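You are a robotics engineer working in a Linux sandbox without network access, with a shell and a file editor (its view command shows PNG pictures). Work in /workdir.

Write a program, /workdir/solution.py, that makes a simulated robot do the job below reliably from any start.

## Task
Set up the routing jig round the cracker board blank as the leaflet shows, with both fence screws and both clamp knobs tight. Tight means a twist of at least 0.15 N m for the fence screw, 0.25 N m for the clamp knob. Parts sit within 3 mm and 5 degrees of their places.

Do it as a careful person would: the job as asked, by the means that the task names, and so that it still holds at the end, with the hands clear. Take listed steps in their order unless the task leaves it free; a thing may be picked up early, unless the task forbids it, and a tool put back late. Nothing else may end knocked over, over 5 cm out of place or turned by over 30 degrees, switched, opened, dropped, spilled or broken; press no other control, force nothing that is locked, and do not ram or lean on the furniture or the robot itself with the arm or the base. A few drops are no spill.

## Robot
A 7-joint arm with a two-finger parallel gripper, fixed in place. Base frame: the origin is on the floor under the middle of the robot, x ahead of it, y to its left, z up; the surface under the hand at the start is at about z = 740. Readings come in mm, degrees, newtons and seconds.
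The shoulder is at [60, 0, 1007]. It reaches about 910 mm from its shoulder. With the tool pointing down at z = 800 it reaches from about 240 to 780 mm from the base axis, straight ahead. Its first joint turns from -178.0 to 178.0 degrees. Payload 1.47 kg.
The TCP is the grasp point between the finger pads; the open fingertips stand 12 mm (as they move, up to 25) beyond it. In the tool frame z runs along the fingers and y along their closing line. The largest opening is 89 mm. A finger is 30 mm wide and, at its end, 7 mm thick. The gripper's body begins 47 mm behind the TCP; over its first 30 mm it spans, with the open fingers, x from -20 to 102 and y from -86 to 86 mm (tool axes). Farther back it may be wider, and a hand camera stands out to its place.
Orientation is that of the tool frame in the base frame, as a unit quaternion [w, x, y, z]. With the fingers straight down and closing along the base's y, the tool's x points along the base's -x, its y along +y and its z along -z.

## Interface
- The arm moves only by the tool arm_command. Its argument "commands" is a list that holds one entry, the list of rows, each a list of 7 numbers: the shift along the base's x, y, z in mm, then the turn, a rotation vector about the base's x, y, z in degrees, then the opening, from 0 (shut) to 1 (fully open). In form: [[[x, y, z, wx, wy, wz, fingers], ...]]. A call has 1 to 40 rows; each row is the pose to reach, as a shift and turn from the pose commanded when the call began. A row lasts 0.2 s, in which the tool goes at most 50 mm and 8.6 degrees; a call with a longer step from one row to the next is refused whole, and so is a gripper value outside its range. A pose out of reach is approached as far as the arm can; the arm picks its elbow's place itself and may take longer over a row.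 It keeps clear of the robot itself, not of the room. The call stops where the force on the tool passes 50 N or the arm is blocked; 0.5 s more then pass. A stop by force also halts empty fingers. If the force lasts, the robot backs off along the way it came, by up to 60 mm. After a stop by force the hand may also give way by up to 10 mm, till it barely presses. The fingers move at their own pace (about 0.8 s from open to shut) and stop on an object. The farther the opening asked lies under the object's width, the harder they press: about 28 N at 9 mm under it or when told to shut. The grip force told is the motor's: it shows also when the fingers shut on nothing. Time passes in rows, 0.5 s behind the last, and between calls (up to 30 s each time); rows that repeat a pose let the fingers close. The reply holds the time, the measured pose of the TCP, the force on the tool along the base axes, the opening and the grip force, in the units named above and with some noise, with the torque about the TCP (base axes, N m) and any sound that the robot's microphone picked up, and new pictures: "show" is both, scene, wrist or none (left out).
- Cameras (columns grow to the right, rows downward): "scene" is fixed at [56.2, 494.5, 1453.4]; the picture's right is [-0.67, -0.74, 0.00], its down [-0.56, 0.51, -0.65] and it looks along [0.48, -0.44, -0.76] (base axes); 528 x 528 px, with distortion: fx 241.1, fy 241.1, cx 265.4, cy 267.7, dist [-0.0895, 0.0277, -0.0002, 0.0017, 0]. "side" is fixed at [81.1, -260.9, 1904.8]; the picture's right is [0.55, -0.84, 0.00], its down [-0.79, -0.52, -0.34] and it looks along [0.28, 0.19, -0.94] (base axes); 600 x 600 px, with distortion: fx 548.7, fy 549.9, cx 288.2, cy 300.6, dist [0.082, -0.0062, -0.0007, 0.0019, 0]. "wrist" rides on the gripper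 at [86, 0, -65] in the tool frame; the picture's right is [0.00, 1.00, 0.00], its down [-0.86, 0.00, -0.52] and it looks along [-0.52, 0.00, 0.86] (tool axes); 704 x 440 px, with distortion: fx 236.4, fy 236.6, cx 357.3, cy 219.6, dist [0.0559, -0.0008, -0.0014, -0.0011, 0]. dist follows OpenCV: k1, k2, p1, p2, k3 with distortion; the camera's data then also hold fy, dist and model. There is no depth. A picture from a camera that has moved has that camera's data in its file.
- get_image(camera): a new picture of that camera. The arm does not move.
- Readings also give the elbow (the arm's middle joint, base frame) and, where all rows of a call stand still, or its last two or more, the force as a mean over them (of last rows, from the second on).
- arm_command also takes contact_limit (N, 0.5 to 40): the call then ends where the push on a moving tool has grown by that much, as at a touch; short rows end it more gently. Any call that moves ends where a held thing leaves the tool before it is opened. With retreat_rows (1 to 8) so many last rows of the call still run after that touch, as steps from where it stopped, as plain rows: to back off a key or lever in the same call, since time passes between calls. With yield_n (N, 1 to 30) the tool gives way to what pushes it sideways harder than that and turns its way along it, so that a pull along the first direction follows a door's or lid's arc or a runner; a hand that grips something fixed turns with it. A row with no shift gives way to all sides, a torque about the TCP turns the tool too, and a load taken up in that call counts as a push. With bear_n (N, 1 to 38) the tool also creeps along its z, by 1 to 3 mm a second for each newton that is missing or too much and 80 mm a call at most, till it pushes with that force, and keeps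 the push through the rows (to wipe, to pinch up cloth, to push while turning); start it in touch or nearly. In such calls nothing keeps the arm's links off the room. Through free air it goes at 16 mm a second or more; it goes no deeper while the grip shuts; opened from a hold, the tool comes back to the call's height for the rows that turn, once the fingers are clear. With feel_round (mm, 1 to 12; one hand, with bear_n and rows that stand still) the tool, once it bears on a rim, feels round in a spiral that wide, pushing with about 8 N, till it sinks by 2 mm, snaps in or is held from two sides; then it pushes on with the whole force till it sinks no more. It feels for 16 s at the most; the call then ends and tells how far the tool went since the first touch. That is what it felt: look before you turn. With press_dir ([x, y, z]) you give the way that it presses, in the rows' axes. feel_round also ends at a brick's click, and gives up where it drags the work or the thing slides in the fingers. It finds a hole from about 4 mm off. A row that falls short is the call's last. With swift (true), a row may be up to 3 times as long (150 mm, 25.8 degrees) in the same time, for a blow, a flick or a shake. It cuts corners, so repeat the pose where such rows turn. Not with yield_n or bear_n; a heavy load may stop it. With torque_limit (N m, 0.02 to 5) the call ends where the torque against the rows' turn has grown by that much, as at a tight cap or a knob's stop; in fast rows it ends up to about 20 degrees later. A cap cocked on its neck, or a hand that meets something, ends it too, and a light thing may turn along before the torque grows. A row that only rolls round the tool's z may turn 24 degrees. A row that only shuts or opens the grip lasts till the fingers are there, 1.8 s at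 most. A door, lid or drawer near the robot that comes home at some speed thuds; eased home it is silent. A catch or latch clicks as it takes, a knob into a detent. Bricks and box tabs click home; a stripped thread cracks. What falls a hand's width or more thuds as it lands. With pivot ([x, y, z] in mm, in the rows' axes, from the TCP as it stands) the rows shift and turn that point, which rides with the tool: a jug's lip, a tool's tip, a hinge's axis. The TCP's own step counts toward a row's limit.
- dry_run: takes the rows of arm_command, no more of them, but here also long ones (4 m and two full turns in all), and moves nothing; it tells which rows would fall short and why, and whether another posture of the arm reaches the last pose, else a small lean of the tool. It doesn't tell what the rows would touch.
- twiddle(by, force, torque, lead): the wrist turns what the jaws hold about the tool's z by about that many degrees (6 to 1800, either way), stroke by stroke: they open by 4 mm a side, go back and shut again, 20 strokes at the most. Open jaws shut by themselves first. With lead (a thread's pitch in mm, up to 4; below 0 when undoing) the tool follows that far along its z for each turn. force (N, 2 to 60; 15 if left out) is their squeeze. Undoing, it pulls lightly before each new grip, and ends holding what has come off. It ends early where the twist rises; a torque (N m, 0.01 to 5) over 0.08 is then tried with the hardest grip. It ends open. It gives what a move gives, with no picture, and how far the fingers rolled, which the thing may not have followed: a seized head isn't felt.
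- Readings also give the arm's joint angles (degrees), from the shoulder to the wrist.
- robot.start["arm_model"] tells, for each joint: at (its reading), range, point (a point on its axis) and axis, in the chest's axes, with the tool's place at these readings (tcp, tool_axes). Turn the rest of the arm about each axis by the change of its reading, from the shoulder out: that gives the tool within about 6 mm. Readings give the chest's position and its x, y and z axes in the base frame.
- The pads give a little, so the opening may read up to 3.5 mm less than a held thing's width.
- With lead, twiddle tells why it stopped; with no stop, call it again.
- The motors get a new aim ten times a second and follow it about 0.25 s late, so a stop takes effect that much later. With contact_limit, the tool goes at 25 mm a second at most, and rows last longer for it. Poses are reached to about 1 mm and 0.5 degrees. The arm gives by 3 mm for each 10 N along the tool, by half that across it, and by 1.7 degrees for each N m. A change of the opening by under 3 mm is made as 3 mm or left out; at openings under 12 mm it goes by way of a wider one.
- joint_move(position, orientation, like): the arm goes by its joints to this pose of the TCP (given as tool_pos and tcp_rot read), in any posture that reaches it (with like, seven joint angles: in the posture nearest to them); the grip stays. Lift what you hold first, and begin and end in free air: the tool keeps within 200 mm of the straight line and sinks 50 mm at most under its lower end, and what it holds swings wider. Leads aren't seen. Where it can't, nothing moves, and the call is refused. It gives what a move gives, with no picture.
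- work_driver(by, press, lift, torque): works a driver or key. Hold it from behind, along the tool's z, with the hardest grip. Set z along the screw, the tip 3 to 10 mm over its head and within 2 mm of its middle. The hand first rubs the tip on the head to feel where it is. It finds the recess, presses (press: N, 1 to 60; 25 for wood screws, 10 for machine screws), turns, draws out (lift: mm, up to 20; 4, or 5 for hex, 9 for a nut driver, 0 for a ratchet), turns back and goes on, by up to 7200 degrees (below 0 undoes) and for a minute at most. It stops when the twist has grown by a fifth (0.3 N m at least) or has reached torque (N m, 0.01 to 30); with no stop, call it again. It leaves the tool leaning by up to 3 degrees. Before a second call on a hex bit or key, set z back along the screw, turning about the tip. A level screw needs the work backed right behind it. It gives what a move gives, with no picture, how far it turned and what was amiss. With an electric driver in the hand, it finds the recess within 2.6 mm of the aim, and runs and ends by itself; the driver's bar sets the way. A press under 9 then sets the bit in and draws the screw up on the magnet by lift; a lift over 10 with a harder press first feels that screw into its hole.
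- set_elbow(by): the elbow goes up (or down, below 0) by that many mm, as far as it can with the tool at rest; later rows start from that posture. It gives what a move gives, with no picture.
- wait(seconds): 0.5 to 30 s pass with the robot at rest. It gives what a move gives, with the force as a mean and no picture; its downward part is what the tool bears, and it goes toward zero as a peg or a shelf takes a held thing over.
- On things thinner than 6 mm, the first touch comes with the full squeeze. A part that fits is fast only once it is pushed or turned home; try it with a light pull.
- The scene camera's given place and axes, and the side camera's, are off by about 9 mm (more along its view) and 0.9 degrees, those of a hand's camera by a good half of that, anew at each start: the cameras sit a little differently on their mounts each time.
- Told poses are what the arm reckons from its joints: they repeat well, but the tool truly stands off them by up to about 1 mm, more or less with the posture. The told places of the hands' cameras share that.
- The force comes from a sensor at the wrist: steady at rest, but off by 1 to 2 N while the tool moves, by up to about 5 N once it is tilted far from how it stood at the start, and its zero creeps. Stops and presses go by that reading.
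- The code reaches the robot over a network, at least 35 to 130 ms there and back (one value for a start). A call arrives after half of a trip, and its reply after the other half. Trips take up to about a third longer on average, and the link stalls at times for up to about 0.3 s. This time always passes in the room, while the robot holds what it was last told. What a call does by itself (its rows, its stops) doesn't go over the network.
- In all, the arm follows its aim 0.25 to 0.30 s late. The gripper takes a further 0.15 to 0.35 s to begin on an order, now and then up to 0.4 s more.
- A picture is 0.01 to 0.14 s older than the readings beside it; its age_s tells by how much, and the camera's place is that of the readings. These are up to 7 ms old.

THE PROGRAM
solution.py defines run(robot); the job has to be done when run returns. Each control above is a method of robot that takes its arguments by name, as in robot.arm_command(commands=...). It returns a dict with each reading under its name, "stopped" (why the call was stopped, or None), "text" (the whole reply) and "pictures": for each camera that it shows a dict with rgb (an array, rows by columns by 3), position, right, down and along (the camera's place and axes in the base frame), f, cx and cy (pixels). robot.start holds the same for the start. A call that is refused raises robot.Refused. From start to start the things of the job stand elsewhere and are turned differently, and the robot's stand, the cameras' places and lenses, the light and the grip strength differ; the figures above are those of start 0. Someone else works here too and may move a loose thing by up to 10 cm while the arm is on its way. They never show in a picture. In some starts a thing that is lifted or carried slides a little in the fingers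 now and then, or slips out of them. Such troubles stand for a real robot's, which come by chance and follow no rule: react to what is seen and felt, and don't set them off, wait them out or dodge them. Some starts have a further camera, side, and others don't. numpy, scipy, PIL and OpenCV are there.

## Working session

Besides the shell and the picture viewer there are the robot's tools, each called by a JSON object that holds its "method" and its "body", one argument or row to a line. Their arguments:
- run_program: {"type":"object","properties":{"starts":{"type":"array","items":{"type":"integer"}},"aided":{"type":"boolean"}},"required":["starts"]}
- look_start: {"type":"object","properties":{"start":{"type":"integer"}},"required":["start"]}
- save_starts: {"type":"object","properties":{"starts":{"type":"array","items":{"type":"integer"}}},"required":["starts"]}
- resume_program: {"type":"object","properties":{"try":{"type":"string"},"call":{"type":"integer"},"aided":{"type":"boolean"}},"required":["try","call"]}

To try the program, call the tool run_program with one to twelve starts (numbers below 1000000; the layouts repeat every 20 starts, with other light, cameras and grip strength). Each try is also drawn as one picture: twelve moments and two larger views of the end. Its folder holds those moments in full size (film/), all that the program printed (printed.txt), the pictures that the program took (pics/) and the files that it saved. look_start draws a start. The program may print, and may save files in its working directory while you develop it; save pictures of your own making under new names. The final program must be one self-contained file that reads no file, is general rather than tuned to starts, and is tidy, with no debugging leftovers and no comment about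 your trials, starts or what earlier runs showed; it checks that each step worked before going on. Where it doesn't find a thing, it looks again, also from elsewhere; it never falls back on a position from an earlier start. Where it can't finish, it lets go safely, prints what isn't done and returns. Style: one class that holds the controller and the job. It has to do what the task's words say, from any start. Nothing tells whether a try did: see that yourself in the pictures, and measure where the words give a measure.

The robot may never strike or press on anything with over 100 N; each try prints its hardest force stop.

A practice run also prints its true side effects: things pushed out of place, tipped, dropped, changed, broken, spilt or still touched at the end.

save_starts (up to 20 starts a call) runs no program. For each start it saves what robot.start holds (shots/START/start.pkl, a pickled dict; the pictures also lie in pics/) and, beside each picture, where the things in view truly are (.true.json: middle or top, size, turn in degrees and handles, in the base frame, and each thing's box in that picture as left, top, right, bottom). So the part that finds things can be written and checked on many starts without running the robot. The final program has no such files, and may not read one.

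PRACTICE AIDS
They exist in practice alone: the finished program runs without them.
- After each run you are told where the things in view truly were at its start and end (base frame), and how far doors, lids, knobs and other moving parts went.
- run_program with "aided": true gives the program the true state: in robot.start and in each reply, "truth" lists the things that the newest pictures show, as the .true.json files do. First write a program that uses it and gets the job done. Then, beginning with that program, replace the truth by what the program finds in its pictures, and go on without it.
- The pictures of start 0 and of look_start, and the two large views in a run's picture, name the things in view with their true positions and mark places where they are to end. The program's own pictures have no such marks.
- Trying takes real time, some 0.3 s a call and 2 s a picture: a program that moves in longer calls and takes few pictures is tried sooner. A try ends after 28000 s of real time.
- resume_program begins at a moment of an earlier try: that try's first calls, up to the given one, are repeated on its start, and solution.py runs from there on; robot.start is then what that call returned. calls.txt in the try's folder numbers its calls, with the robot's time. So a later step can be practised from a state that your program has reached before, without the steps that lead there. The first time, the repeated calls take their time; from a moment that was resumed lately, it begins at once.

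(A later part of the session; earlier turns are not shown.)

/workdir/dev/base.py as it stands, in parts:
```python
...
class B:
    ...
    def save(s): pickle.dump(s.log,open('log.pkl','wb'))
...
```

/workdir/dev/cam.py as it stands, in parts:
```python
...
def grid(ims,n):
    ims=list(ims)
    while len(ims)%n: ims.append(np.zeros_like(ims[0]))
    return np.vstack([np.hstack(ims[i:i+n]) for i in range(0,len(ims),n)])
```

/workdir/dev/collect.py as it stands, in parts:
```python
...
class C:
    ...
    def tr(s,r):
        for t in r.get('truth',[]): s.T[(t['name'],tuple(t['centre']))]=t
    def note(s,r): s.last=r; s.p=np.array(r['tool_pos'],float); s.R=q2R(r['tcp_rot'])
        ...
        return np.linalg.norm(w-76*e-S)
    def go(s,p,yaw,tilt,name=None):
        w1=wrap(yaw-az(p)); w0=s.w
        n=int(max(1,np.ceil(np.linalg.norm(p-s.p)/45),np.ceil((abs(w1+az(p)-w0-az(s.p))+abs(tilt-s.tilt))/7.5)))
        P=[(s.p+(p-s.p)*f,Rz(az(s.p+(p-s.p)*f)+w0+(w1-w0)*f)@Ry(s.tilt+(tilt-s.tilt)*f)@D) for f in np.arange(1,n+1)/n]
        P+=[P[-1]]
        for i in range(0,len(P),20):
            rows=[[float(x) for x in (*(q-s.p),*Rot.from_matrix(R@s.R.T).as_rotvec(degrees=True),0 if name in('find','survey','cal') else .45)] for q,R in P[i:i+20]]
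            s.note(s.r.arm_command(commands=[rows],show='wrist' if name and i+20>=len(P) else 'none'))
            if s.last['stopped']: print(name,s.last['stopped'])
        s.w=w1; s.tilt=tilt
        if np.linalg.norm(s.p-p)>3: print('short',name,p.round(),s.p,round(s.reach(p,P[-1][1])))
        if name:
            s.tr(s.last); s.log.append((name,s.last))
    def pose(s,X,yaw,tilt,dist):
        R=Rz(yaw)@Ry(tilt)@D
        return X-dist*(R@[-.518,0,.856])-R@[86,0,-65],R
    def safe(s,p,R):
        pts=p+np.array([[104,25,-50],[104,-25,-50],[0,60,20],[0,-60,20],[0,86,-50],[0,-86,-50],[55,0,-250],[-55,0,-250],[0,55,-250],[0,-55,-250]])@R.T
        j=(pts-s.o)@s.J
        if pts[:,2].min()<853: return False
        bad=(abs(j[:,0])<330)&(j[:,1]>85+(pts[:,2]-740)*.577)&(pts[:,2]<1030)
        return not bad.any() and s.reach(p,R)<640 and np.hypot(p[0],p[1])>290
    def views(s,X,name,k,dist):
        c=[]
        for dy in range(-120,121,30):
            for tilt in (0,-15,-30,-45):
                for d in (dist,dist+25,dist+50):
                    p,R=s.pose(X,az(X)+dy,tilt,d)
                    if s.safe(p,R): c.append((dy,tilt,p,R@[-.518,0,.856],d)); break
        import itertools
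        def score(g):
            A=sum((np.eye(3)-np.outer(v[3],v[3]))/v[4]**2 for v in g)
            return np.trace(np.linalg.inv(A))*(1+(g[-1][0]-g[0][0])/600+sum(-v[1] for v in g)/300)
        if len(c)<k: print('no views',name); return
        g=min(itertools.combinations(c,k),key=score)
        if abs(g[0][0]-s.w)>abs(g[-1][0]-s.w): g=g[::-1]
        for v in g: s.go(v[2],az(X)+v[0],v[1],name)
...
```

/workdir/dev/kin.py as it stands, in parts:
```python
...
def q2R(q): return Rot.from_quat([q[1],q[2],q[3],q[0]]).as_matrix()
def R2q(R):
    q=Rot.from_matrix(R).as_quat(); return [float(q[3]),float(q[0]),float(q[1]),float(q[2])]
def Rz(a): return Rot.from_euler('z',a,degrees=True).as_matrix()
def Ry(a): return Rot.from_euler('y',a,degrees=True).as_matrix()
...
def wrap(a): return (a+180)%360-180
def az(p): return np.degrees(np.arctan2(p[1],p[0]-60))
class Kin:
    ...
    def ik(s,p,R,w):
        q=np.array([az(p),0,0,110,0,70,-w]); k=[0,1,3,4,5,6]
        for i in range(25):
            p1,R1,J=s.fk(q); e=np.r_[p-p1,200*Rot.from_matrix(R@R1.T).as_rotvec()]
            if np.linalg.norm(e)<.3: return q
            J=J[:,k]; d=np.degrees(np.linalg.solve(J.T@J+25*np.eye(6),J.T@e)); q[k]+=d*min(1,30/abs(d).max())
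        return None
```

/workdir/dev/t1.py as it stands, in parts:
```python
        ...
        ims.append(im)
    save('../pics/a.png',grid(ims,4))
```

```bash
cd /workdir
python - <<'E'
s=open('dev/collect.py').read()
a=s.index("    def go(s"); b=s.index("    def pose(s")
s=s[:a]+'''    def go(s,p,yaw,tilt,name=None):
        R=Rz(yaw)@Ry(tilt)@D; q=s.K.ik(p,R,wrap(yaw-az(p))); s.w=wrap(yaw-az(p))
        try: s.note(s.r.joint_move(position=[float(x) for x in p],orientation=R2q(R),like=[float(x) for x in q]))
        except Exception as e: print(name,e); return
        if s.last['stopped']: print(name,s.last['stopped'])
        s.note(s.r.arm_command(commands=[[[0,0,0,0,0,0,0]]],show='wrist' if name else 'none'))
        if name: s.tr(s.last); s.log.append((name,s.last))
'''+s[b:]
s=s.replace("s.T={};","s.T={}; s.K=Kin(r.start);").replace(",2,200)",",3,200)").replace("return not bad.any() and","return not bad.any() and s.j7(p,R) and")
s=s.replace("    def views(","    def j7(s,p,R):\n        q=s.K.ik(p,R,wrap(np.degrees(np.arctan2(R[0,1],-R[1,1]))-az(p)))\n        return q is not None and (q>s.K.lim[:,0]+8).all() and (q<s.K.lim[:,1]-8).all()\n    def views(")
open('solution.py','w').write(open('dev/kin.py').read()+s)
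E
cp solution.py dev/collect2.py
```

```text
(no output)
```

{"method": "run_program", "body": {
  "starts": [39,23,25,29,31,35,32,27],
  "aided": true
}}

```text
start 39: the program ran to its end; ended at 209 s after 124 calls; force stops 0; side effects: none; picture: runs/016_start39/film.png
truly, at the start (base frame, mm): routing jig base middle [510.0, -145.0, 783.0], turned -90.0 degrees; drilled fence middle [366.0, 214.0, 759.0], turned -98.0 degrees; stop peg middle [387.0, -347.0, 754.0], turned -38.0 degrees; stop peg middle [417.0, -556.0, 763.0], turned 50.0 degrees; stop peg middle [361.0, -302.0, 754.0], turned -59.0 degrees; cracker board blank middle [476.0, 280.0, 759.0], turned -85.0 degrees; trough template middle [607.0, 260.0, 767.0], turned -90.0 degrees; heel post middle [417.0, -425.0, 772.0], turned -90.0 degrees; hold-down bar middle [505.0, -465.0, 757.0], turned -90.0 degrees; heel post middle [448.0, -492.0, 772.0], turned -109.0 degrees; hold-down bar middle [580.0, -465.0, 757.0], turned -90.0 degrees; fence screw middle [591.0, -614.0, 754.0], turned -67.0 degrees; fence screw middle [343.0, -582.0, 754.0], turned 77.0 degrees; clamp knob middle [324.0, -368.0, 753.0], turned -154.0 degrees; clamp knob middle [452.0, -676.0, 762.0], turned -125.0 degrees; second routing jig parts board middle [485.0, -540.0, 764.0], turned -90.0 degrees
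truly, at the end (base frame, mm): routing jig base middle [510.0, -145.0, 783.0], turned -90.0 degrees; drilled fence middle [366.0, 214.0, 759.0], turned -98.0 degrees; stop peg middle [387.0, -347.0, 754.0], turned -38.0 degrees; stop peg middle [417.0, -556.0, 763.0], turned 50.0 degrees; stop peg middle [361.0, -302.0, 754.0], turned -59.0 degrees; cracker board blank middle [476.0, 280.0, 759.0], turned -85.0 degrees; trough template middle [607.0, 260.0, 767.0], turned -90.0 degrees; heel post middle [417.0, -425.0, 772.0], turned -90.0 degrees; hold-down bar middle [505.0, -465.0, 757.0], turned -90.0 degrees; heel post middle [448.0, -492.0, 772.0], turned -109.0 degrees; hold-down bar middle [580.0, -465.0, 757.0], turned -90.0 degrees; fence screw middle [591.0, -614.0, 754.0], turned -67.0 degrees; fence screw middle [343.0, -582.0, 754.0], turned 77.0 degrees; clamp knob middle [324.0, -368.0, 753.0], turned -154.0 degrees; clamp knob middle [452.0, -676.0, 762.0], turned -125.0 degrees; first routing jig parts board middle [505.0, 260.0, 750.0], turned -90.0 degrees

start 23: the program ran to its end; ended at 211 s after 124 calls; force stops 0; side effects: none; picture: runs/016_start23/film.png
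truly, at the start (base frame, mm): routing jig base middle [463.0, 329.0, 783.0], turned -45.0 degrees; drilled fence middle [76.0, 551.0, 759.0], turned -48.0 degrees; stop peg middle [461.0, 89.0, 754.0], turned -8.0 degrees; stop peg middle [750.0, 50.0, 763.0], turned 76.0 degrees; stop peg middle [612.0, -62.0, 763.0], turned -108.0 degrees; cracker board blank middle [149.0, 616.0, 759.0], turned -48.0 degrees; trough template middle [243.0, 701.0, 767.0], turned -48.0 degrees; heel post middle [599.0, 17.0, 760.0], turned -84.0 degrees; hold-down bar middle [695.0, 102.0, 757.0], turned -46.0 degrees; heel post middle [607.0, 95.0, 772.0], turned 176.0 degrees; hold-down bar middle [749.0, 154.0, 757.0], turned -46.0 degrees; fence screw middle [685.0, -79.0, 754.0], turned -134.0 degrees; fence screw middle [758.0, -125.0, 754.0], turned -36.0 degrees; clamp knob middle [707.0, -26.0, 762.0], turned -46.0 degrees; clamp knob middle [788.0, -81.0, 762.0], turned 160.0 degrees
truly, at the end (base frame, mm): routing jig base middle [463.0, 329.0, 783.0], turned -45.0 degrees; drilled fence middle [76.0, 551.0, 759.0], turned -48.0 degrees; stop peg middle [750.0, 50.0, 763.0], turned 76.0 degrees; stop peg middle [612.0, -62.0, 763.0], turned -108.0 degrees; cracker board blank middle [149.0, 616.0, 759.0], turned -48.0 degrees; trough template middle [243.0, 701.0, 767.0], turned -48.0 degrees; heel post middle [599.0, 17.0, 760.0], turned -84.0 degrees; hold-down bar middle [695.0, 102.0, 757.0], turned -46.0 degrees; heel post middle [607.0, 95.0, 772.0], turned 176.0 degrees; hold-down bar middle [749.0, 154.0, 757.0], turned -46.0 degrees; fence screw middle [685.0, -79.0, 754.0], turned -134.0 degrees; fence screw middle [758.0, -125.0, 754.0], turned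 -36.0 degrees; clamp knob middle [707.0, -26.0, 762.0], turned -46.0 degrees; clamp knob middle [788.0, -81.0, 762.0], turned 160.0 degrees; first routing jig parts board middle [167.0, 632.0, 750.0], turned -48.0 degrees; finishing pyramid middle [8.0, 867.0, 900.0], turned 135.0 degrees

start 25: the program ran to its end; ended at 225 s after 124 calls; force stops 0; side effects: none; picture: runs/016_start25/film.png
truly, at the start (base frame, mm): routing jig base middle [510.0, -95.0, 783.0], turned -90.0 degrees; drilled fence middle [324.0, 88.0, 755.0], turned 101.0 degrees; stop peg middle [322.0, -430.0, 763.0], turned -169.0 degrees; stop peg middle [361.0, -250.0, 754.0], turned 93.0 degrees; stop peg middle [335.0, -310.0, 754.0], turned -130.0 degrees; cracker board blank middle [437.0, 333.0, 759.0], turned -90.0 degrees; trough template middle [563.0, 333.0, 767.0], turned -90.0 degrees; heel post middle [453.0, -431.0, 772.0], turned 171.0 degrees; hold-down bar middle [505.0, -424.0, 757.0], turned -88.0 degrees; heel post middle [417.0, -452.0, 772.0], turned -88.0 degrees; hold-down bar middle [602.0, -406.0, 757.0], turned 12.0 degrees; fence screw middle [592.0, -544.0, 754.0], turned -30.0 degrees; fence screw middle [356.0, -624.0, 766.0], turned -88.0 degrees; clamp knob middle [403.0, -505.0, 762.0], turned -6.0 degrees; clamp knob middle [403.0, -596.0, 762.0], turned 21.0 degrees; leaflet middle [811.0, -185.0, 873.0], turned -99.0 degrees
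truly, at the end (base frame, mm): routing jig base middle [510.0, -95.0, 783.0], turned -90.0 degrees; drilled fence middle [324.0, 88.0, 755.0], turned 101.0 degrees; stop peg middle [322.0, -430.0, 763.0], turned -169.0 degrees; stop peg middle [361.0, -250.0, 754.0], turned 93.0 degrees; stop peg middle [335.0, -310.0, 754.0], turned -130.0 degrees; cracker board blank middle [437.0, 333.0, 759.0], turned -90.0 degrees; trough template middle [563.0, 333.0, 767.0], turned -90.0 degrees; heel post middle [453.0, -431.0, 772.0], turned 171.0 degrees; hold-down bar middle [505.0, -424.0, 757.0], turned -88.0 degrees; heel post middle [417.0, -452.0, 772.0], turned -88.0 degrees; hold-down bar middle [602.0, -406.0, 757.0], turned 12.0 degrees; fence screw middle [592.0, -544.0, 754.0], turned -30.0 degrees; fence screw middle [356.0, -624.0, 766.0], turned -88.0 degrees; clamp knob middle [403.0, -505.0, 762.0], turned -6.0 degrees; clamp knob middle [403.0, -596.0, 762.0], turned 21.0 degrees; first routing jig parts board middle [461.0, 333.0, 750.0], turned -90.0 degrees

start 29: the program ran to its end; ended at 227 s after 124 calls; force stops 0; side effects: none; picture: runs/016_start29/film.png
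truly, at the start (base frame, mm): routing jig base middle [392.0, 400.0, 783.0], turned -45.0 degrees; drilled fence middle [126.0, 407.0, 756.0], turned -52.0 degrees; stop peg middle [646.0, 88.0, 763.0], turned 14.0 degrees; stop peg middle [588.0, -9.0, 763.0], turned 134.0 degrees; stop peg middle [381.0, 162.0, 754.0], turned -142.0 degrees; cracker board blank middle [67.0, 639.0, 759.0], turned -44.0 degrees; trough template middle [156.0, 729.0, 767.0], turned -44.0 degrees; heel post middle [576.0, 141.0, 772.0], turned -140.0 degrees; hold-down bar middle [615.0, 170.0, 757.0], turned -45.0 degrees; heel post middle [549.0, 110.0, 772.0], turned 17.0 degrees; hold-down bar middle [668.0, 223.0, 757.0], turned -45.0 degrees; fence screw middle [771.0, 122.0, 754.0], turned -5.0 degrees; fence screw middle [743.0, 26.0, 754.0], turned 84.0 degrees; clamp knob middle [606.0, 50.0, 762.0], turned -45.0 degrees; clamp knob middle [689.0, -18.0, 762.0], turned -45.0 degrees; orange tee hex key middle [753.0, 88.0, 797.0], turned -45.0 degrees
truly, at the end (base frame, mm): routing jig base middle [392.0, 400.0, 783.0], turned -45.0 degrees; drilled fence middle [126.0, 407.0, 756.0], turned -52.0 degrees; stop peg middle [646.0, 88.0, 763.0], turned 14.0 degrees; stop peg middle [588.0, -9.0, 763.0], turned 134.0 degrees; stop peg middle [381.0, 162.0, 754.0], turned -142.0 degrees; cracker board blank middle [67.0, 639.0, 759.0], turned -44.0 degrees; trough template middle [156.0, 729.0, 767.0], turned -44.0 degrees; heel post middle [576.0, 141.0, 772.0], turned -140.0 degrees; hold-down bar middle [615.0, 170.0, 757.0], turned -45.0 degrees; heel post middle [549.0, 110.0, 772.0], turned 17.0 degrees; hold-down bar middle [668.0, 223.0, 757.0], turned -45.0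 degrees; fence screw middle [771.0, 122.0, 754.0], turned -5.0 degrees; fence screw middle [743.0, 26.0, 754.0], turned 84.0 degrees; clamp knob middle [606.0, 50.0, 762.0], turned -45.0 degrees; clamp knob middle [689.0, -18.0, 762.0], turned -45.0 degrees; first routing jig parts board middle [84.0, 656.0, 750.0], turned -44.0 degrees

start 31: the program ran to its end; ended at 217 s after 123 calls; force stops 0; side effects: none; picture: runs/016_start31/film.png
truly, at the start (base frame, mm): routing jig base middle [460.0, 5.0, 783.0], turned -90.0 degrees; drilled fence middle [301.0, 431.0, 759.0], turned 93.0 degrees; stop peg middle [287.0, -180.0, 748.0], turned 154.0 degrees; stop peg middle [280.0, -292.0, 763.0], turned -64.0 degrees; stop peg middle [290.0, -369.0, 763.0], turned -2.0 degrees; cracker board blank middle [415.0, 431.0, 759.0], turned -89.0 degrees; trough template middle [541.0, 433.0, 767.0], turned -89.0 degrees; heel post middle [535.0, -271.0, 772.0], turned 113.0 degrees; hold-down bar middle [455.0, -315.0, 757.0], turned -90.0 degrees; heel post middle [389.0, -354.0, 772.0], turned 144.0 degrees; hold-down bar middle [553.0, -350.0, 757.0], turned 139.0 degrees; fence screw middle [277.0, -457.0, 754.0], turned 135.0 degrees; fence screw middle [544.0, -438.0, 754.0], turned 34.0 degrees; clamp knob middle [429.0, -414.0, 762.0], turned 166.0 degrees; clamp knob middle [419.0, -492.0, 762.0], turned 6.0 degrees
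truly, at the end (base frame, mm): routing jig base middle [460.0, 5.0, 783.0], turned -90.0 degrees; drilled fence middle [301.0, 431.0, 759.0], turned 93.0 degrees; stop peg middle [287.0, -180.0, 748.0], turned 154.0 degrees; stop peg middle [280.0, -292.0, 763.0], turned -64.0 degrees; stop peg middle [290.0, -369.0, 763.0], turned -2.0 degrees; cracker board blank middle [415.0, 431.0, 759.0], turned -89.0 degrees; trough template middle [541.0, 433.0, 767.0], turned -89.0 degrees; heel post middle [535.0, -271.0, 772.0], turned 113.0 degrees; hold-down bar middle [455.0, -315.0, 757.0], turned -90.0 degrees; heel post middle [389.0, -354.0, 772.0], turned 144.0 degrees; hold-down bar middle [553.0, -350.0, 757.0], turned 139.0 degrees; fence screw middle [277.0, -457.0, 754.0], turned 135.0 degrees; fence screw middle [543.0, -438.0, 754.0], turned 34.0 degrees; clamp knob middle [429.0, -414.0, 762.0], turned 166.0 degrees; clamp knob middle [419.0, -492.0, 762.0], turned 6.0 degrees; first routing jig parts board middle [439.0, 431.0, 750.0], turned -89.0 degrees
survey it found no way there; nothing moved

start 35: the program ran to its end; ended at 214 s after 124 calls; force stops 0; side effects: none; picture: runs/016_start35/film.png
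truly, at the start (base frame, mm): routing jig base middle [510.0, -145.0, 783.0], turned -90.0 degrees; drilled fence middle [357.0, 82.0, 758.0], turned 97.0 degrees; stop peg middle [631.0, -438.0, 763.0], turned -18.0 degrees; stop peg middle [540.0, -554.0, 763.0], turned 12.0 degrees; stop peg middle [321.0, -500.0, 763.0], turned 89.0 degrees; cracker board blank middle [461.0, 250.0, 759.0], turned -90.0 degrees; trough template middle [588.0, 250.0, 767.0], turned -90.0 degrees; heel post middle [446.0, -509.0, 772.0], turned 175.0 degrees; hold-down bar middle [505.0, -465.0, 757.0], turned -90.0 degrees; heel post middle [397.0, -480.0, 772.0], turned -134.0 degrees; hold-down bar middle [580.0, -465.0, 757.0], turned -90.0 degrees; fence screw middle [333.0, -582.0, 754.0], turned 165.0 degrees; fence screw middle [366.0, -637.0, 754.0], turned -126.0 degrees; clamp knob middle [323.0, -317.0, 753.0], turned 6.0 degrees; clamp knob middle [490.0, -594.0, 762.0], turned 20.0 degrees; second routing jig parts board middle [485.0, -540.0, 764.0], turned -90.0 degrees
truly, at the end (base frame, mm): routing jig base middle [510.0, -145.0, 783.0], turned -90.0 degrees; drilled fence middle [357.0, 82.0, 758.0], turned 97.0 degrees; stop peg middle [631.0, -438.0, 763.0], turned -18.0 degrees; stop peg middle [540.0, -554.0, 763.0], turned 12.0 degrees; stop peg middle [321.0, -500.0, 763.0], turned 89.0 degrees; cracker board blank middle [461.0, 250.0, 759.0], turned -90.0 degrees; trough template middle [588.0, 250.0, 767.0], turned -90.0 degrees; heel post middle [446.0, -509.0, 772.0], turned 175.0 degrees; hold-down bar middle [505.0, -465.0, 757.0], turned -90.0 degrees; heel post middle [397.0, -480.0, 772.0], turned -134.0 degrees; hold-down bar middle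 [580.0, -465.0, 757.0], turned -90.0 degrees; fence screw middle [333.0, -582.0, 754.0], turned 165.0 degrees; fence screw middle [366.0, -637.0, 754.0], turned -126.0 degrees; clamp knob middle [323.0, -317.0, 753.0], turned 6.0 degrees; clamp knob middle [490.0, -594.0, 762.0], turned 20.0 degrees; first routing jig parts board middle [485.0, 250.0, 750.0], turned -90.0 degrees

start 32: the program ran to its end; ended at 226 s after 123 calls; force stops 0; side effects: none; picture: runs/016_start32/film.png
truly, at the start (base frame, mm): routing jig base middle [510.0, -45.0, 783.0], turned -90.0 degrees; drilled fence middle [481.0, 388.0, 759.0], turned -95.0 degrees; stop peg middle [328.0, -256.0, 754.0], turned 73.0 degrees; stop peg middle [327.0, -214.0, 754.0], turned 165.0 degrees; stop peg middle [340.0, -408.0, 763.0], turned -62.0 degrees; cracker board blank middle [579.0, 378.0, 759.0], turned -95.0 degrees; trough template middle [705.0, 367.0, 767.0], turned -95.0 degrees; heel post middle [358.0, -302.0, 772.0], turned -48.0 degrees; hold-down bar middle [505.0, -365.0, 757.0], turned -90.0 degrees; heel post middle [590.0, -404.0, 772.0], turned -129.0 degrees; hold-down bar middle [597.0, -342.0, 757.0], turned -162.0 degrees; fence screw middle [385.0, -563.0, 754.0], turned -70.0 degrees; fence screw middle [471.0, -540.0, 754.0], turned -102.0 degrees; clamp knob middle [414.0, -477.0, 762.0], turned 112.0 degrees; clamp knob middle [428.0, -572.0, 762.0], turned -101.0 degrees; second routing jig parts board middle [485.0, -440.0, 764.0], turned -90.0 degrees
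truly, at the end (base frame, mm): routing jig base middle [510.0, -45.0, 783.0], turned -90.0 degrees; drilled fence middle [481.0, 388.0, 759.0], turned -95.0 degrees; stop peg middle [328.0, -256.0, 754.0], turned 73.0 degrees; stop peg middle [327.0, -214.0, 754.0], turned 165.0 degrees; stop peg middle [340.0, -408.0, 763.0], turned -62.0 degrees; cracker board blank middle [579.0, 378.0, 759.0], turned -95.0 degrees; trough template middle [705.0, 367.0, 767.0], turned -95.0 degrees; heel post middle [358.0, -302.0, 772.0], turned -48.0 degrees; hold-down bar middle [505.0, -365.0, 757.0], turned -90.0 degrees; heel post middle [590.0, -404.0, 772.0], turned -129.0 degrees; hold-down bar middle [597.0, -342.0, 757.0], turned -162.0 degrees; fence screw middle [385.0, -563.0, 754.0], turned -70.0 degrees; fence screw middle [471.0, -540.0, 754.0], turned -102.0 degrees; clamp knob middle [414.0, -477.0, 762.0], turned 112.0 degrees; clamp knob middle [428.0, -572.0, 762.0], turned -101.0 degrees; first routing jig parts board middle [603.0, 376.0, 750.0], turned -95.0 degrees
close stop peg[327.0, -214.0, 754.0] it found no way there; nothing moved

start 27: the program ran to its end; ended at 222 s after 124 calls; force stops 0; side effects: none; picture: runs/016_start27/film.png
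truly, at the start (base frame, mm): routing jig base middle [510.0, -45.0, 783.0], turned -90.0 degrees; drilled fence middle [388.0, 364.0, 759.0], turned -86.0 degrees; stop peg middle [357.0, -471.0, 763.0], turned -64.0 degrees; stop peg middle [516.0, -465.0, 763.0], turned 123.0 degrees; stop peg middle [348.0, -217.0, 754.0], turned -100.0 degrees; cracker board blank middle [486.0, 370.0, 759.0], turned -86.0 degrees; trough template middle [612.0, 379.0, 767.0], turned -86.0 degrees; heel post middle [415.0, -365.0, 772.0], turned 129.0 degrees; hold-down bar middle [521.0, -367.0, 757.0], turned -90.0 degrees; heel post middle [465.0, -408.0, 772.0], turned 115.0 degrees; hold-down bar middle [596.0, -367.0, 757.0], turned -90.0 degrees; fence screw middle [452.0, -548.0, 754.0], turned -94.0 degrees; fence screw middle [462.0, -578.0, 754.0], turned 66.0 degrees; clamp knob middle [344.0, -345.0, 762.0], turned 69.0 degrees; clamp knob middle [503.0, -527.0, 762.0], turned 114.0 degrees
truly, at the end (base frame, mm): routing jig base middle [510.0, -45.0, 783.0], turned -90.0 degrees; drilled fence middle [388.0, 364.0, 759.0], turned -86.0 degrees; stop peg middle [357.0, -471.0, 763.0], turned -64.0 degrees; stop peg middle [516.0, -465.0, 763.0], turned 123.0 degrees; stop peg middle [348.0, -217.0, 754.0], turned -100.0 degrees; cracker board blank middle [486.0, 370.0, 759.0], turned -86.0 degrees; trough template middle [612.0, 379.0, 767.0], turned -86.0 degrees; heel post middle [415.0, -365.0, 772.0], turned 129.0 degrees; hold-down bar middle [521.0, -367.0, 757.0], turned -90.0 degrees; heel post middle [465.0, -408.0, 772.0], turned 115.0 degrees; hold-down bar middle [596.0, -367.0, 757.0], turned -90.0 degrees; fence screw middle [452.0, -548.0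, 754.0], turned -94.0 degrees; fence screw middle [462.0, -578.0, 754.0], turned 66.0 degrees; clamp knob middle [344.0, -345.0, 762.0], turned 69.0 degrees; clamp knob middle [503.0, -527.0, 762.0], turned 114.0 degrees; first routing jig parts board middle [510.0, 372.0, 750.0], turned -86.0 degrees
```

```bash
cd /workdir
cat > dev/p1.py <<'E'
import numpy as np, cv2, pickle, glob, sys
from types import SimpleNamespace as NS
from scipy import ndimage as ndi
from scipy.optimize import least_squares
from scipy.spatial.transform import Rotation as Rot
from cam import save,grid
from kin import q2R,Rz,Ry,wrap
np.set_printoptions(suppress=True,linewidth=200,precision=2)
LOGS=['013_start2']+[f'014_start{s}' for s in (4,6,8,17)]+[f'016_start{s}' for s in (39,23,25,29,31,35,32,27)]
HOLES=np.array([(-210,-15,0),(210,-15,0),(-148.5,-15,0),(-90,-55.5,0),(90,-55.5,0),(-45,57,0),(45,57,0)],float)
def mkview(r):
    p=r['pictures']['wrist']
    v=NS(rgb=p['rgb'].astype(np.float32),told=(np.array(p['position'],float),np.array([p['right'],p['down'],p['along']],float)),
       f=np.array([p['f'],p['fy']]),c=np.array([p['cx'],p['cy']]),dist=np.array(p['dist'],float),p=np.array(r['tool_pos']),R=q2R(r['tcp_rot']),width=r['width'])
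    aim(v,np.zeros(6)); return v
def aim(v,x):
    v.eye=v.told[0]+x[:3]@v.told[1]; v.axes=Rot.from_rotvec(x[3:],degrees=True).as_matrix()@v.told[1]
def project(v,X):
    c=(X-v.eye)@v.axes.T; n=c[...,:2]/np.maximum(c[...,2:],1); n=np.clip(n,-2.2,2.2); x,y=n[...,0],n[...,1]; k1,k2,p1,p2,k3=v.dist; r2=x*x+y*y
    d=1+r2*(k1+r2*(k2+r2*k3))
    return np.stack([x*d+2*p1*x*y+p2*(r2+2*x*x),y*d+p1*(r2+2*y*y)+2*p2*x*y],-1)*v.f+v.c
def sample(im,uv,mode=cv2.INTER_LINEAR):
    return cv2.remap(im,uv.astype(np.float32),None,mode,borderMode=cv2.BORDER_REPLICATE)
def inside(v,uv,m=3): return (uv[...,0]>m)&(uv[...,1]>m)&(uv[...,0]<703-m)&(uv[...,1]<439-m)
def plane(o,R,w,h,s):
    u,v=np.meshgrid(np.arange(-w,w+1e-6,s),np.arange(-h,h+1e-6,s)); return o+np.stack([u,v,0*u],-1)@R.T
def find_base(v):
    G=plane(np.array([450,100,760.]),np.eye(3),400,620,2); uv=project(v,G)
    g=np.log(sample(v.rgb.mean(2),uv)+8); k=cv2.getStructuringElement(cv2.MORPH_ELLIPSE,(11,11))
    ring=cv2.morphologyEx(cv2.GaussianBlur(g,(0,0),.8),cv2.MORPH_BLACKHAT,k)
    d=cv2.GaussianBlur(ring,(0,0),1.2)
    pk=(d==ndi.maximum_filter(d,9))&(d>.25)&inside(v,uv,6)
    S=G[pk][np.argsort(-d[pk])[:150]]; S=S[:,0]+1j*S[:,1]; H=HOLES[:,0]+1j*HOLES[:,1]
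    best=(0,None)
    for a,b in ((3,4),(0,1),(2,4)):
        k=(S[None]-S[:,None])/(H[b]-H[a]); i,j=np.nonzero(abs(abs(k)-1)<.05)
        if not len(i): continue
        P=S[i,None]+k[i,j][:,None]*(H-H[a]); e=abs(P[:,:,None]-S).min(2)
        sc=np.exp(-(e/5)**2).sum(1); m=sc.argmax()
        if sc[m]>best[0]: best=(sc[m],S[i[m]]-k[i[m],j[m]]*H[a],np.degrees(np.angle(k[i[m],j[m]])))
    return best
def circle(v,c,r0,search):
    G=plane(c,np.eye(3),search+10,search+10,.5); uv=project(v,G)
    if not inside(v,uv).all(): return None
    brass=r0>6; g=np.log(v.rgb[...,2]+8) if brass else np.log(v.rgb.mean(2)+8)
    d=(lambda p:cv2.GaussianBlur(p,(0,0),6)-cv2.GaussianBlur(p,(0,0),12))(sample(g,uv))[20:-20,20:-20]
    c=G[20:-20,20:-20].reshape(-1,3)[d.argmin()].copy()
    a=np.linspace(0,2*np.pi,48,endpoint=False); e=np.c_[np.cos(a),np.sin(a),0*a]
    g=v.rgb[...,2].copy() if brass else v.rgb.mean(2)
    for w in (3,1.5,1.5):
        rr=r0+np.arange(-w,w,.1)
        pr=sample(g,project(v,c+e[:,None]*rr[None,:,None]),cv2.INTER_CUBIC)
        r=rr[ndi.gaussian_filter1d(pr,4,axis=1,order=1,mode='nearest').argmax(1)]
        f=least_squares(lambda x:x[2]+e[:,:2]@x[:2]-r,[0,0,r0],loss='cauchy',f_scale=.2); c[:2]+=f.x[:2]
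    return project(v,c) if np.percentile(abs(f.fun),80)<.4 and abs(f.x[2]-r0)<1 else None
def calibrate(V,o,yaw,free=False):
    x=np.r_[np.zeros(6),o,yaw,np.zeros(14 if free else 0)]
    def H(x): return x[6:9]+(HOLES+(np.c_[x[10:].reshape(7,2),np.zeros(7)] if free else 0))@Rz(x[9]).T
    for search in (13,3):
        obs=[(v,j,circle(v,c,7 if j>4 else 5.4,search)) for v in V for j,c in enumerate(H(x))]; obs=[o for o in obs if o[2] is not None]
        def res(x):
            for v in V: aim(v,x[:6])
            P=H(x); return np.r_[np.ravel([project(v,P[j])-uv for v,j,uv in obs]),x[10:]*.01]
        f=least_squares(res,x,loss='soft_l1',f_scale=.3); x=f.x; res(x)
    return x,len(obs),np.sqrt(np.mean(f.fun**2))
if __name__=='__main__':
    out={}; F=[]
    for n in LOGS:
        L,T=pickle.load(open(f'../runs/{n}/log.pkl','rb')); b=[t for t in T if t['name']=='routing jig base'][0]
        r=[find_base(mkview(r)) for k,r in L if k=='find']; sc,o,yaw=max(r,key=lambda a:a[0])
        V=[mkview(r) for k,r in L if k=='cal']
        F.append(calibrate(V,[o.real,o.imag,760],yaw,True)[0][10:])
        x,k,rms=calibrate(V,[o.real,o.imag,760],yaw)
        print(n,np.array([a[0] for a in r]),np.round(o-complex(*b['centre'][:2]),1),k,round(rms,2),x[:6],x[6:]-[*b['centre'][:2],760,b['yaw']])
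        out[n]=x
    print(np.mean(F,0).reshape(7,2).T,np.std(F,0).reshape(7,2).T)
    pickle.dump(out,open('cal.pkl','wb'))
E
cd dev; time python p1.py
```

```text
013_start2 [6.88 6.69 6.71] (4.6+3.8j) 34 0.21 [-1.55  3.5   4.01  0.03 -0.06 -0.4 ] [ 0.19  0.32 -0.11  0.01]
014_start4 [6.63 6.81 6.74] (4.6+0.6j) 32 0.37 [ 0.17  1.68 -2.07  0.45 -0.22 -0.09] [-0.16  1.14 -0.76  0.02]
014_start6 [6.79 6.35 5.62] (8.5-4.1j) 32 0.26 [-0.69  2.74 17.05  0.27 -0.07  0.03] [-0.56 -0.15 -0.28 -0.07]
014_start8 [6.49 6.73 6.84] (-9.3+3j) 35 0.34 [-2.11 -3.6  -2.19 -0.39 -0.64 -0.04] [-0.49  0.39  0.55  0.15]
014_start17 [5.45 5.86 6.79] (10.1-0.1j) 34 0.24 [-5.01  5.51  3.05  0.07  0.17  0.08] [ 0.97  1.13 -0.01  0.13]
016_start39 [6.73 6.71 6.7 ] (6.9-0j) 30 0.31 [-1.3   2.19  0.82  0.48 -0.37  0.43] [ 0.51 -0.04 -1.15  0.11]
016_start23 [6.75 6.66 6.65] (-7.1+2.9j) 33 0.29 [ 0.2  -1.97 -4.65  0.11 -0.48 -0.21] [-0.8   0.56 -0.29  0.15]
016_start25 [6.46 6.75 6.89] (-3.3+11j) 34 0.21 [ 3.96  0.41 -1.89  0.49 -0.19 -0.09] [-0.51 -0.15 -0.12  0.03]
016_start29 [6.87 6.85 6.84] (1.2-12.6j) 33 0.17 [ 2.23 -0.34 -9.23  0.21  0.16 -0.11] [-0.11 -0.17 -0.05  0.  ]
016_start31 [5.64 5.85 6.71] (-4+6.6j) 34 0.25 [ 4.46  1.23  2.47  0.21 -0.37  0.14] [ 0.22  0.09  0.11 -0.04]
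016_start35 [6.78 6.62 6.89] (5.6-17j) 31 0.15 [-1.61 -0.28  8.16 -0.29  0.32  0.26] [ 0.21 -0.61 -0.25 -0.02]
016_start32 [6.6  6.75 6.82] (0.7-7.8j) 33 0.2 [-4.15 -2.55  4.81 -0.35 -0.22  0.02] [ 0.38 -0.28  0.07  0.02]
016_start27 [6.68 6.74 6.8 ] (-2.4+19.1j) 1 0.0 [11.96  0.93 86.7  -2.91  4.3  -5.06] [ 14.28   6.83 -23.65   2.21]
[[ 2.63 -0.06 -2.15  0.05 -0.08 -0.15 -0.01]
 [-0.01 -0.08 -0.02 -0.09 -0.07  0.13  0.14]] [[7.85 1.4  6.68 1.37 1.36 1.29 1.32]
 [0.18 0.17 0.11 0.1  0.11 0.15 0.17]]
real	0m55.866s
user	0m53.857s
sys	0m0.572s
```

```bash
cd /workdir/dev; python - <<'E'
s=open('p1.py').read()
s=s.replace('''    for search in (13,3):
        obs=[(v,j,circle(v,c,7 if j>4 else 5.4,search)) for v in V for j,c in enumerate(H(x))]; obs=[o for o in obs if o[2] is not None]''','''    for search in (5,2):
        obs=[(v,j,circle(v,c,7 if j>4 else 5.4,search)) for v in V for j,c in enumerate(H(x)+(shift(v,x[6:9],x[9]) if search>2 else 0))]; obs=[o for o in obs if o[2] is not None]''')
s=s.replace("def calibrate(",'''def shift(v,o,yaw):
    G=plane(o,Rz(yaw),260,110,2); uv=project(v,G)
    g=np.log(sample(v.rgb.mean(2),uv)+8); k=cv2.getStructuringElement(cv2.MORPH_ELLIPSE,(11,11))
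    d=cv2.GaussianBlur(np.minimum(cv2.morphologyEx(g,cv2.MORPH_BLACKHAT,k),.8)*inside(v,uv),(0,0),2)
    t=sum(d[int(round(55+b/2))-20:,int(round(130+a/2))-20:][:41,:41] for a,b,_ in HOLES)
    i,j=np.unravel_index(t.argmax(),t.shape); return Rz(yaw)@[2*(j-20),2*(i-20),0]
def calibrate(''')
open('p1.py','w').write(s)
E
python p1.py
cat > t3.py <<'E'
from p1 import *
cal=pickle.load(open('cal.pkl','rb')); ims=[]
for n in LOGS[1:]:
    L,T=pickle.load(open(f'../runs/{n}/log.pkl','rb')); x=cal[n]
    V=[mkview(r) for k,r in L if k in('find','survey')]
    G=plane(np.r_[x[6:8],740],Rz(x[9]),850,400,4)[::-1]; im=np.zeros(G.shape); best=np.full(G.shape[:2],1e9)
    for v in V:
        aim(v,x[:6]); uv=project(v,G); d=np.linalg.norm((G-v.eye)[...,:2],axis=-1)
        ok=inside(v,uv)&((G-v.eye)@v.axes[2]>50)&~((uv[...,1]>250)&(abs(uv[...,0]-357)<40+(uv[...,1]-250)*1.4))&(d<best); im[ok]=sample(v.rgb,uv)[ok]; best[ok]=d[ok]
    im=im.astype(np.uint8)
    for u in (-700,-600,600,700): cv2.line(im,(int((850+u)/4),0),(int((850+u)/4),200),(255,0,255),1)
    for w in (-200,100): cv2.line(im,(0,int((400-w)/4)),(425,int((400-w)/4)),(0,255,255),1)
    cv2.putText(im,n[9:],(3,15),0,.5,(255,255,255)); ims.append(im)
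    for t in T:
        if not any(k in t['name'] for k in('peg','post','bar','screw','knob','fence','blank','template','base')):
            print(n[9:],t['name'][:22],((np.array(t['centre'])-np.r_[x[6:8],0])@Rz(x[9])).round(),t['size'],round(wrap(t['yaw']-x[9])),end=' | ')
    print()
save('../pics/a.png',grid(ims,3))
E
python t3.py
```

```text
013_start2 [6.88 6.69 6.71] (4.6+3.8j) 35 0.22 [-1.55  3.46  4.    0.04 -0.06 -0.39] [ 0.19  0.31 -0.1   0.02]
014_start4 [6.63 6.81 6.74] (4.6+0.6j) 32 0.37 [ 0.16  1.66 -2.06  0.45 -0.22 -0.09] [-0.16  1.14 -0.77  0.02]
014_start6 [6.79 6.35 5.62] (8.5-4.1j) 31 0.25 [-0.61  2.6  17.05  0.31 -0.04  0.03] [-0.57 -0.16 -0.25 -0.07]
014_start8 [6.49 6.73 6.84] (-9.3+3j) 36 0.34 [-2.12 -3.7  -2.19 -0.36 -0.65 -0.03] [-0.5   0.39  0.52  0.16]
014_start17 [5.45 5.86 6.79] (10.1-0.1j) 35 0.24 [-5.01  5.42  3.07  0.09  0.17  0.07] [ 0.98  1.14 -0.05  0.12]
016_start39 [6.73 6.71 6.7 ] (6.9-0j) 29 0.31 [-1.26  2.23  0.81  0.47 -0.36  0.45] [ 0.52 -0.03 -1.12  0.12]
016_start23 [6.75 6.66 6.65] (-7.1+2.9j) 33 0.29 [ 0.2  -1.97 -4.64  0.11 -0.49 -0.21] [-0.8   0.55 -0.29  0.15]
016_start25 [6.46 6.75 6.89] (-3.3+11j) 33 0.2 [ 3.91  0.49 -1.89  0.47 -0.2  -0.1 ] [-0.5  -0.16 -0.09  0.03]
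016_start29 [6.87 6.85 6.84] (1.2-12.6j) 34 0.17 [ 2.2  -0.43 -9.23  0.23  0.15 -0.11] [-0.11 -0.17 -0.09  0.  ]
016_start31 [5.64 5.85 6.71] (-4+6.6j) 34 0.25 [ 4.46  1.22  2.47  0.21 -0.37  0.14] [ 0.22  0.09  0.11 -0.04]
016_start35 [6.78 6.62 6.89] (5.6-17j) 32 0.16 [-1.65 -0.23  8.13 -0.3   0.31  0.27] [ 0.2  -0.63 -0.2  -0.02]
016_start32 [6.6  6.75 6.82] (0.7-7.8j) 34 0.2 [-4.14 -2.39  4.79 -0.39 -0.22  0.02] [ 0.39 -0.29  0.14  0.03]
016_start27 [6.68 6.74 6.8 ] (-2.4+19.1j) 31 0.17 [ 3.53  6.79 -6.78  0.18 -0.35 -0.17] [ 0.57  0.25 -0.15  0.1 ]
[[ 0.08 -0.03  0.03  0.08 -0.05 -0.12  0.01]
 [-0.01 -0.08 -0.02 -0.08 -0.07  0.12  0.14]] [[0.35 0.4  0.25 0.11 0.18 0.09 0.18]
 [0.13 0.08 0.08 0.1  0.11 0.16 0.17]]
4 second routing jig par [407. -23. 764.] [300.0, 330.0, 49.0] 2 | 4 leaflet [-80. 296. 873.] [420.0, 193.0, 265.0] -2 | 4 first routing jig part [-394.  -26.  750.] [300.0, 330.0, 21.0] 0 | 4 orange tee hex key [485.  40. 797.] [76.0, 20.0, 96.0] 2 | 
6 first routing jig part [-418.   29.  750.] [300.0, 330.0, 21.0] 1 | 6 leaflet [ 14. 279. 873.] [420.0, 193.0, 265.0] -7 | 6 second routing jig par [395. -24. 764.] [300.0, 330.0, 49.0] 0 | 6 orange tee hex key [475.  36. 797.] [76.0, 20.0, 96.0] 0 | 6 finishing pyramid [-702.   59.  900.] [42.0, 48.0, 40.0] -180 | 
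8 orange tee hex key [475.  34. 797.] [76.0, 20.0, 96.0] 0 | 8 first routing jig part [-406.  -12.  750.] [300.0, 330.0, 21.0] -3 | 8 leaflet [ 17. 275. 873.] [420.0, 193.0, 265.0] -5 | 8 second routing jig par [395. -26. 764.] [300.0, 330.0, 49.0] 0 | 
17 orange tee hex key [476.  33. 797.] [76.0, 20.0, 96.0] 0 | 17 leaflet [  9. 266. 873.] [420.0, 193.0, 265.0] -8 | 17 first routing jig part [-417.  -37.  750.] [300.0, 330.0, 21.0] -1 | 17 second routing jig par [396. -27. 764.] [300.0, 330.0, 49.0] 0 | 
39 second routing jig par [395. -26. 764.] [300.0, 330.0, 49.0] 0 | 39 first routing jig part [-405.   -5.  750.] [300.0, 330.0, 21.0] 0 | 39 leaflet [ 96. 265. 873.] [420.0, 193.0, 265.0] -1 | 39 orange tee hex key [475.  33. 797.] [76.0, 20.0, 96.0] 0 | 
23 leaflet [ 14. 305. 873.] [420.0, 193.0, 265.0] -10 | 23 first routing jig part [-423.    6.  750.] [300.0, 330.0, 21.0] -3 | 23 second routing jig par [400. -19. 764.] [300.0, 330.0, 49.0] -1 | 23 orange tee hex key [481.  39. 797.] [76.0, 20.0, 96.0] -1 | 23 finishing pyramid [-701.   61.  900.] [42.0, 48.0, 40.0] 180 | 
25 leaflet [ 90. 301. 873.] [420.0, 193.0, 265.0] -9 | 25 first routing jig part [-428.  -48.  750.] [300.0, 330.0, 21.0] 0 | 25 second routing jig par [405. -23. 764.] [300.0, 330.0, 49.0] 2 | 25 orange tee hex key [483.  39. 797.] [76.0, 20.0, 96.0] 2 | 
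29 orange tee hex key [476.  35. 797.] [76.0, 20.0, 96.0] 0 | 29 second routing jig par [395. -25. 764.] [300.0, 330.0, 49.0] 0 | 29 leaflet [-100.  280.  873.] [420.0, 193.0, 265.0] 7 | 29 first routing jig part [-399.  -37.  750.] [300.0, 330.0, 21.0] 1 | 29 orange tee hex key [474.  36. 797.] [76.0, 20.0, 96.0] 8 | 
31 first routing jig part [-426.  -22.  750.] [300.0, 330.0, 21.0] 1 | 31 leaflet [-57. 320. 873.] [420.0, 193.0, 265.0] -4 | 31 second routing jig par [395. -25. 764.] [300.0, 330.0, 49.0] 0 | 31 orange tee hex key [475.  35. 797.] [76.0, 20.0, 96.0] 0 | 31 orange tee hex key [476.  34. 797.] [76.0, 20.0, 96.0] 0 | 
35 second routing jig par [394. -25. 764.] [300.0, 330.0, 49.0] 0 | 35 first routing jig part [-396.  -25.  750.] [300.0, 330.0, 21.0] 0 | 35 leaflet [ 23. 281. 873.] [420.0, 193.0, 265.0] -5 | 35 orange tee hex key [474.  35. 797.] [76.0, 20.0, 96.0] 0 | 
32 second routing jig par [395. -26. 764.] [300.0, 330.0, 49.0] 0 | 32 leaflet [-15. 325. 873.] [420.0, 193.0, 265.0] -2 | 32 first routing jig part [-421.   93.  750.] [300.0, 330.0, 21.0] -5 | 32 orange tee hex key [475.  34. 797.] [76.0, 20.0, 96.0] 0 | 32 finishing pyramid [-702.   59.  900.] [42.0, 48.0, 40.0] 180 | 
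27 first routing jig part [-417.    0.  750.] [300.0, 330.0, 21.0] 4 | 27 leaflet [-38. 310. 873.] [420.0, 193.0, 265.0] -2 | 27 second routing jig par [397. -10. 764.] [300.0, 330.0, 49.0] 0 | 27 orange tee hex key [477.  49. 797.] [76.0, 20.0, 96.0] 0 | 
```

View /workdir/pics/a.png

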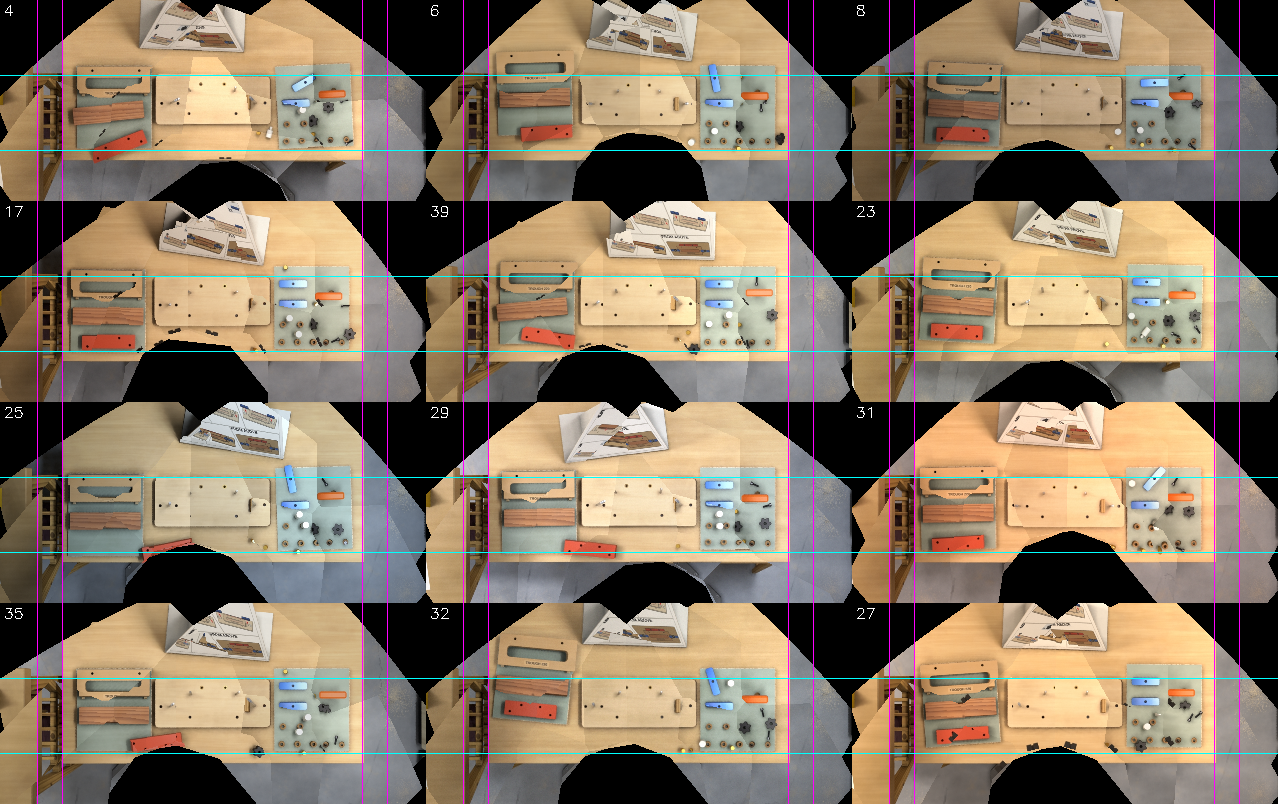

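```bash
cd /workdir/dev
cat > ds.py <<'E'
from p1 import *
cal=pickle.load(open('cal.pkl','rb'))
def load(n):
    L,T=pickle.load(open(f'../runs/{n}/log.pkl','rb')); x=cal[n]; G={}
    for k,r in L:
        v=mkview(r); aim(v,x[:6]); G.setdefault(k,[]).append(v)
    return G,T,x
def crop(v,X,h=36,z=3):
    c=project(v,np.array(X,float)); M=np.array([[z,0,z*(h-c[0])],[0,z,z*(h-c[1])]])
    return np.clip(cv2.warpAffine(v.rgb,M,(2*h*z,2*h*z),flags=cv2.INTER_CUBIC),0,255).astype(np.uint8),M
E
cat > t4.py <<'E'
from ds import *
ims=[]
for n in LOGS[::2]+LOGS[5:6]:
    G,T,x=load(n)
    for kind in('screw','screw','peg','peg','post','knob'):
        k=[k for k in G if kind in k][len(ims)%2 if kind in('screw','peg') else 0]
        ims.append(crop(G[k][0],eval(k[k.index('['):]),36,3)[0])
save('../pics/a.png',grid(ims,6))
E
python t4.py
```

```text
(no output)
```

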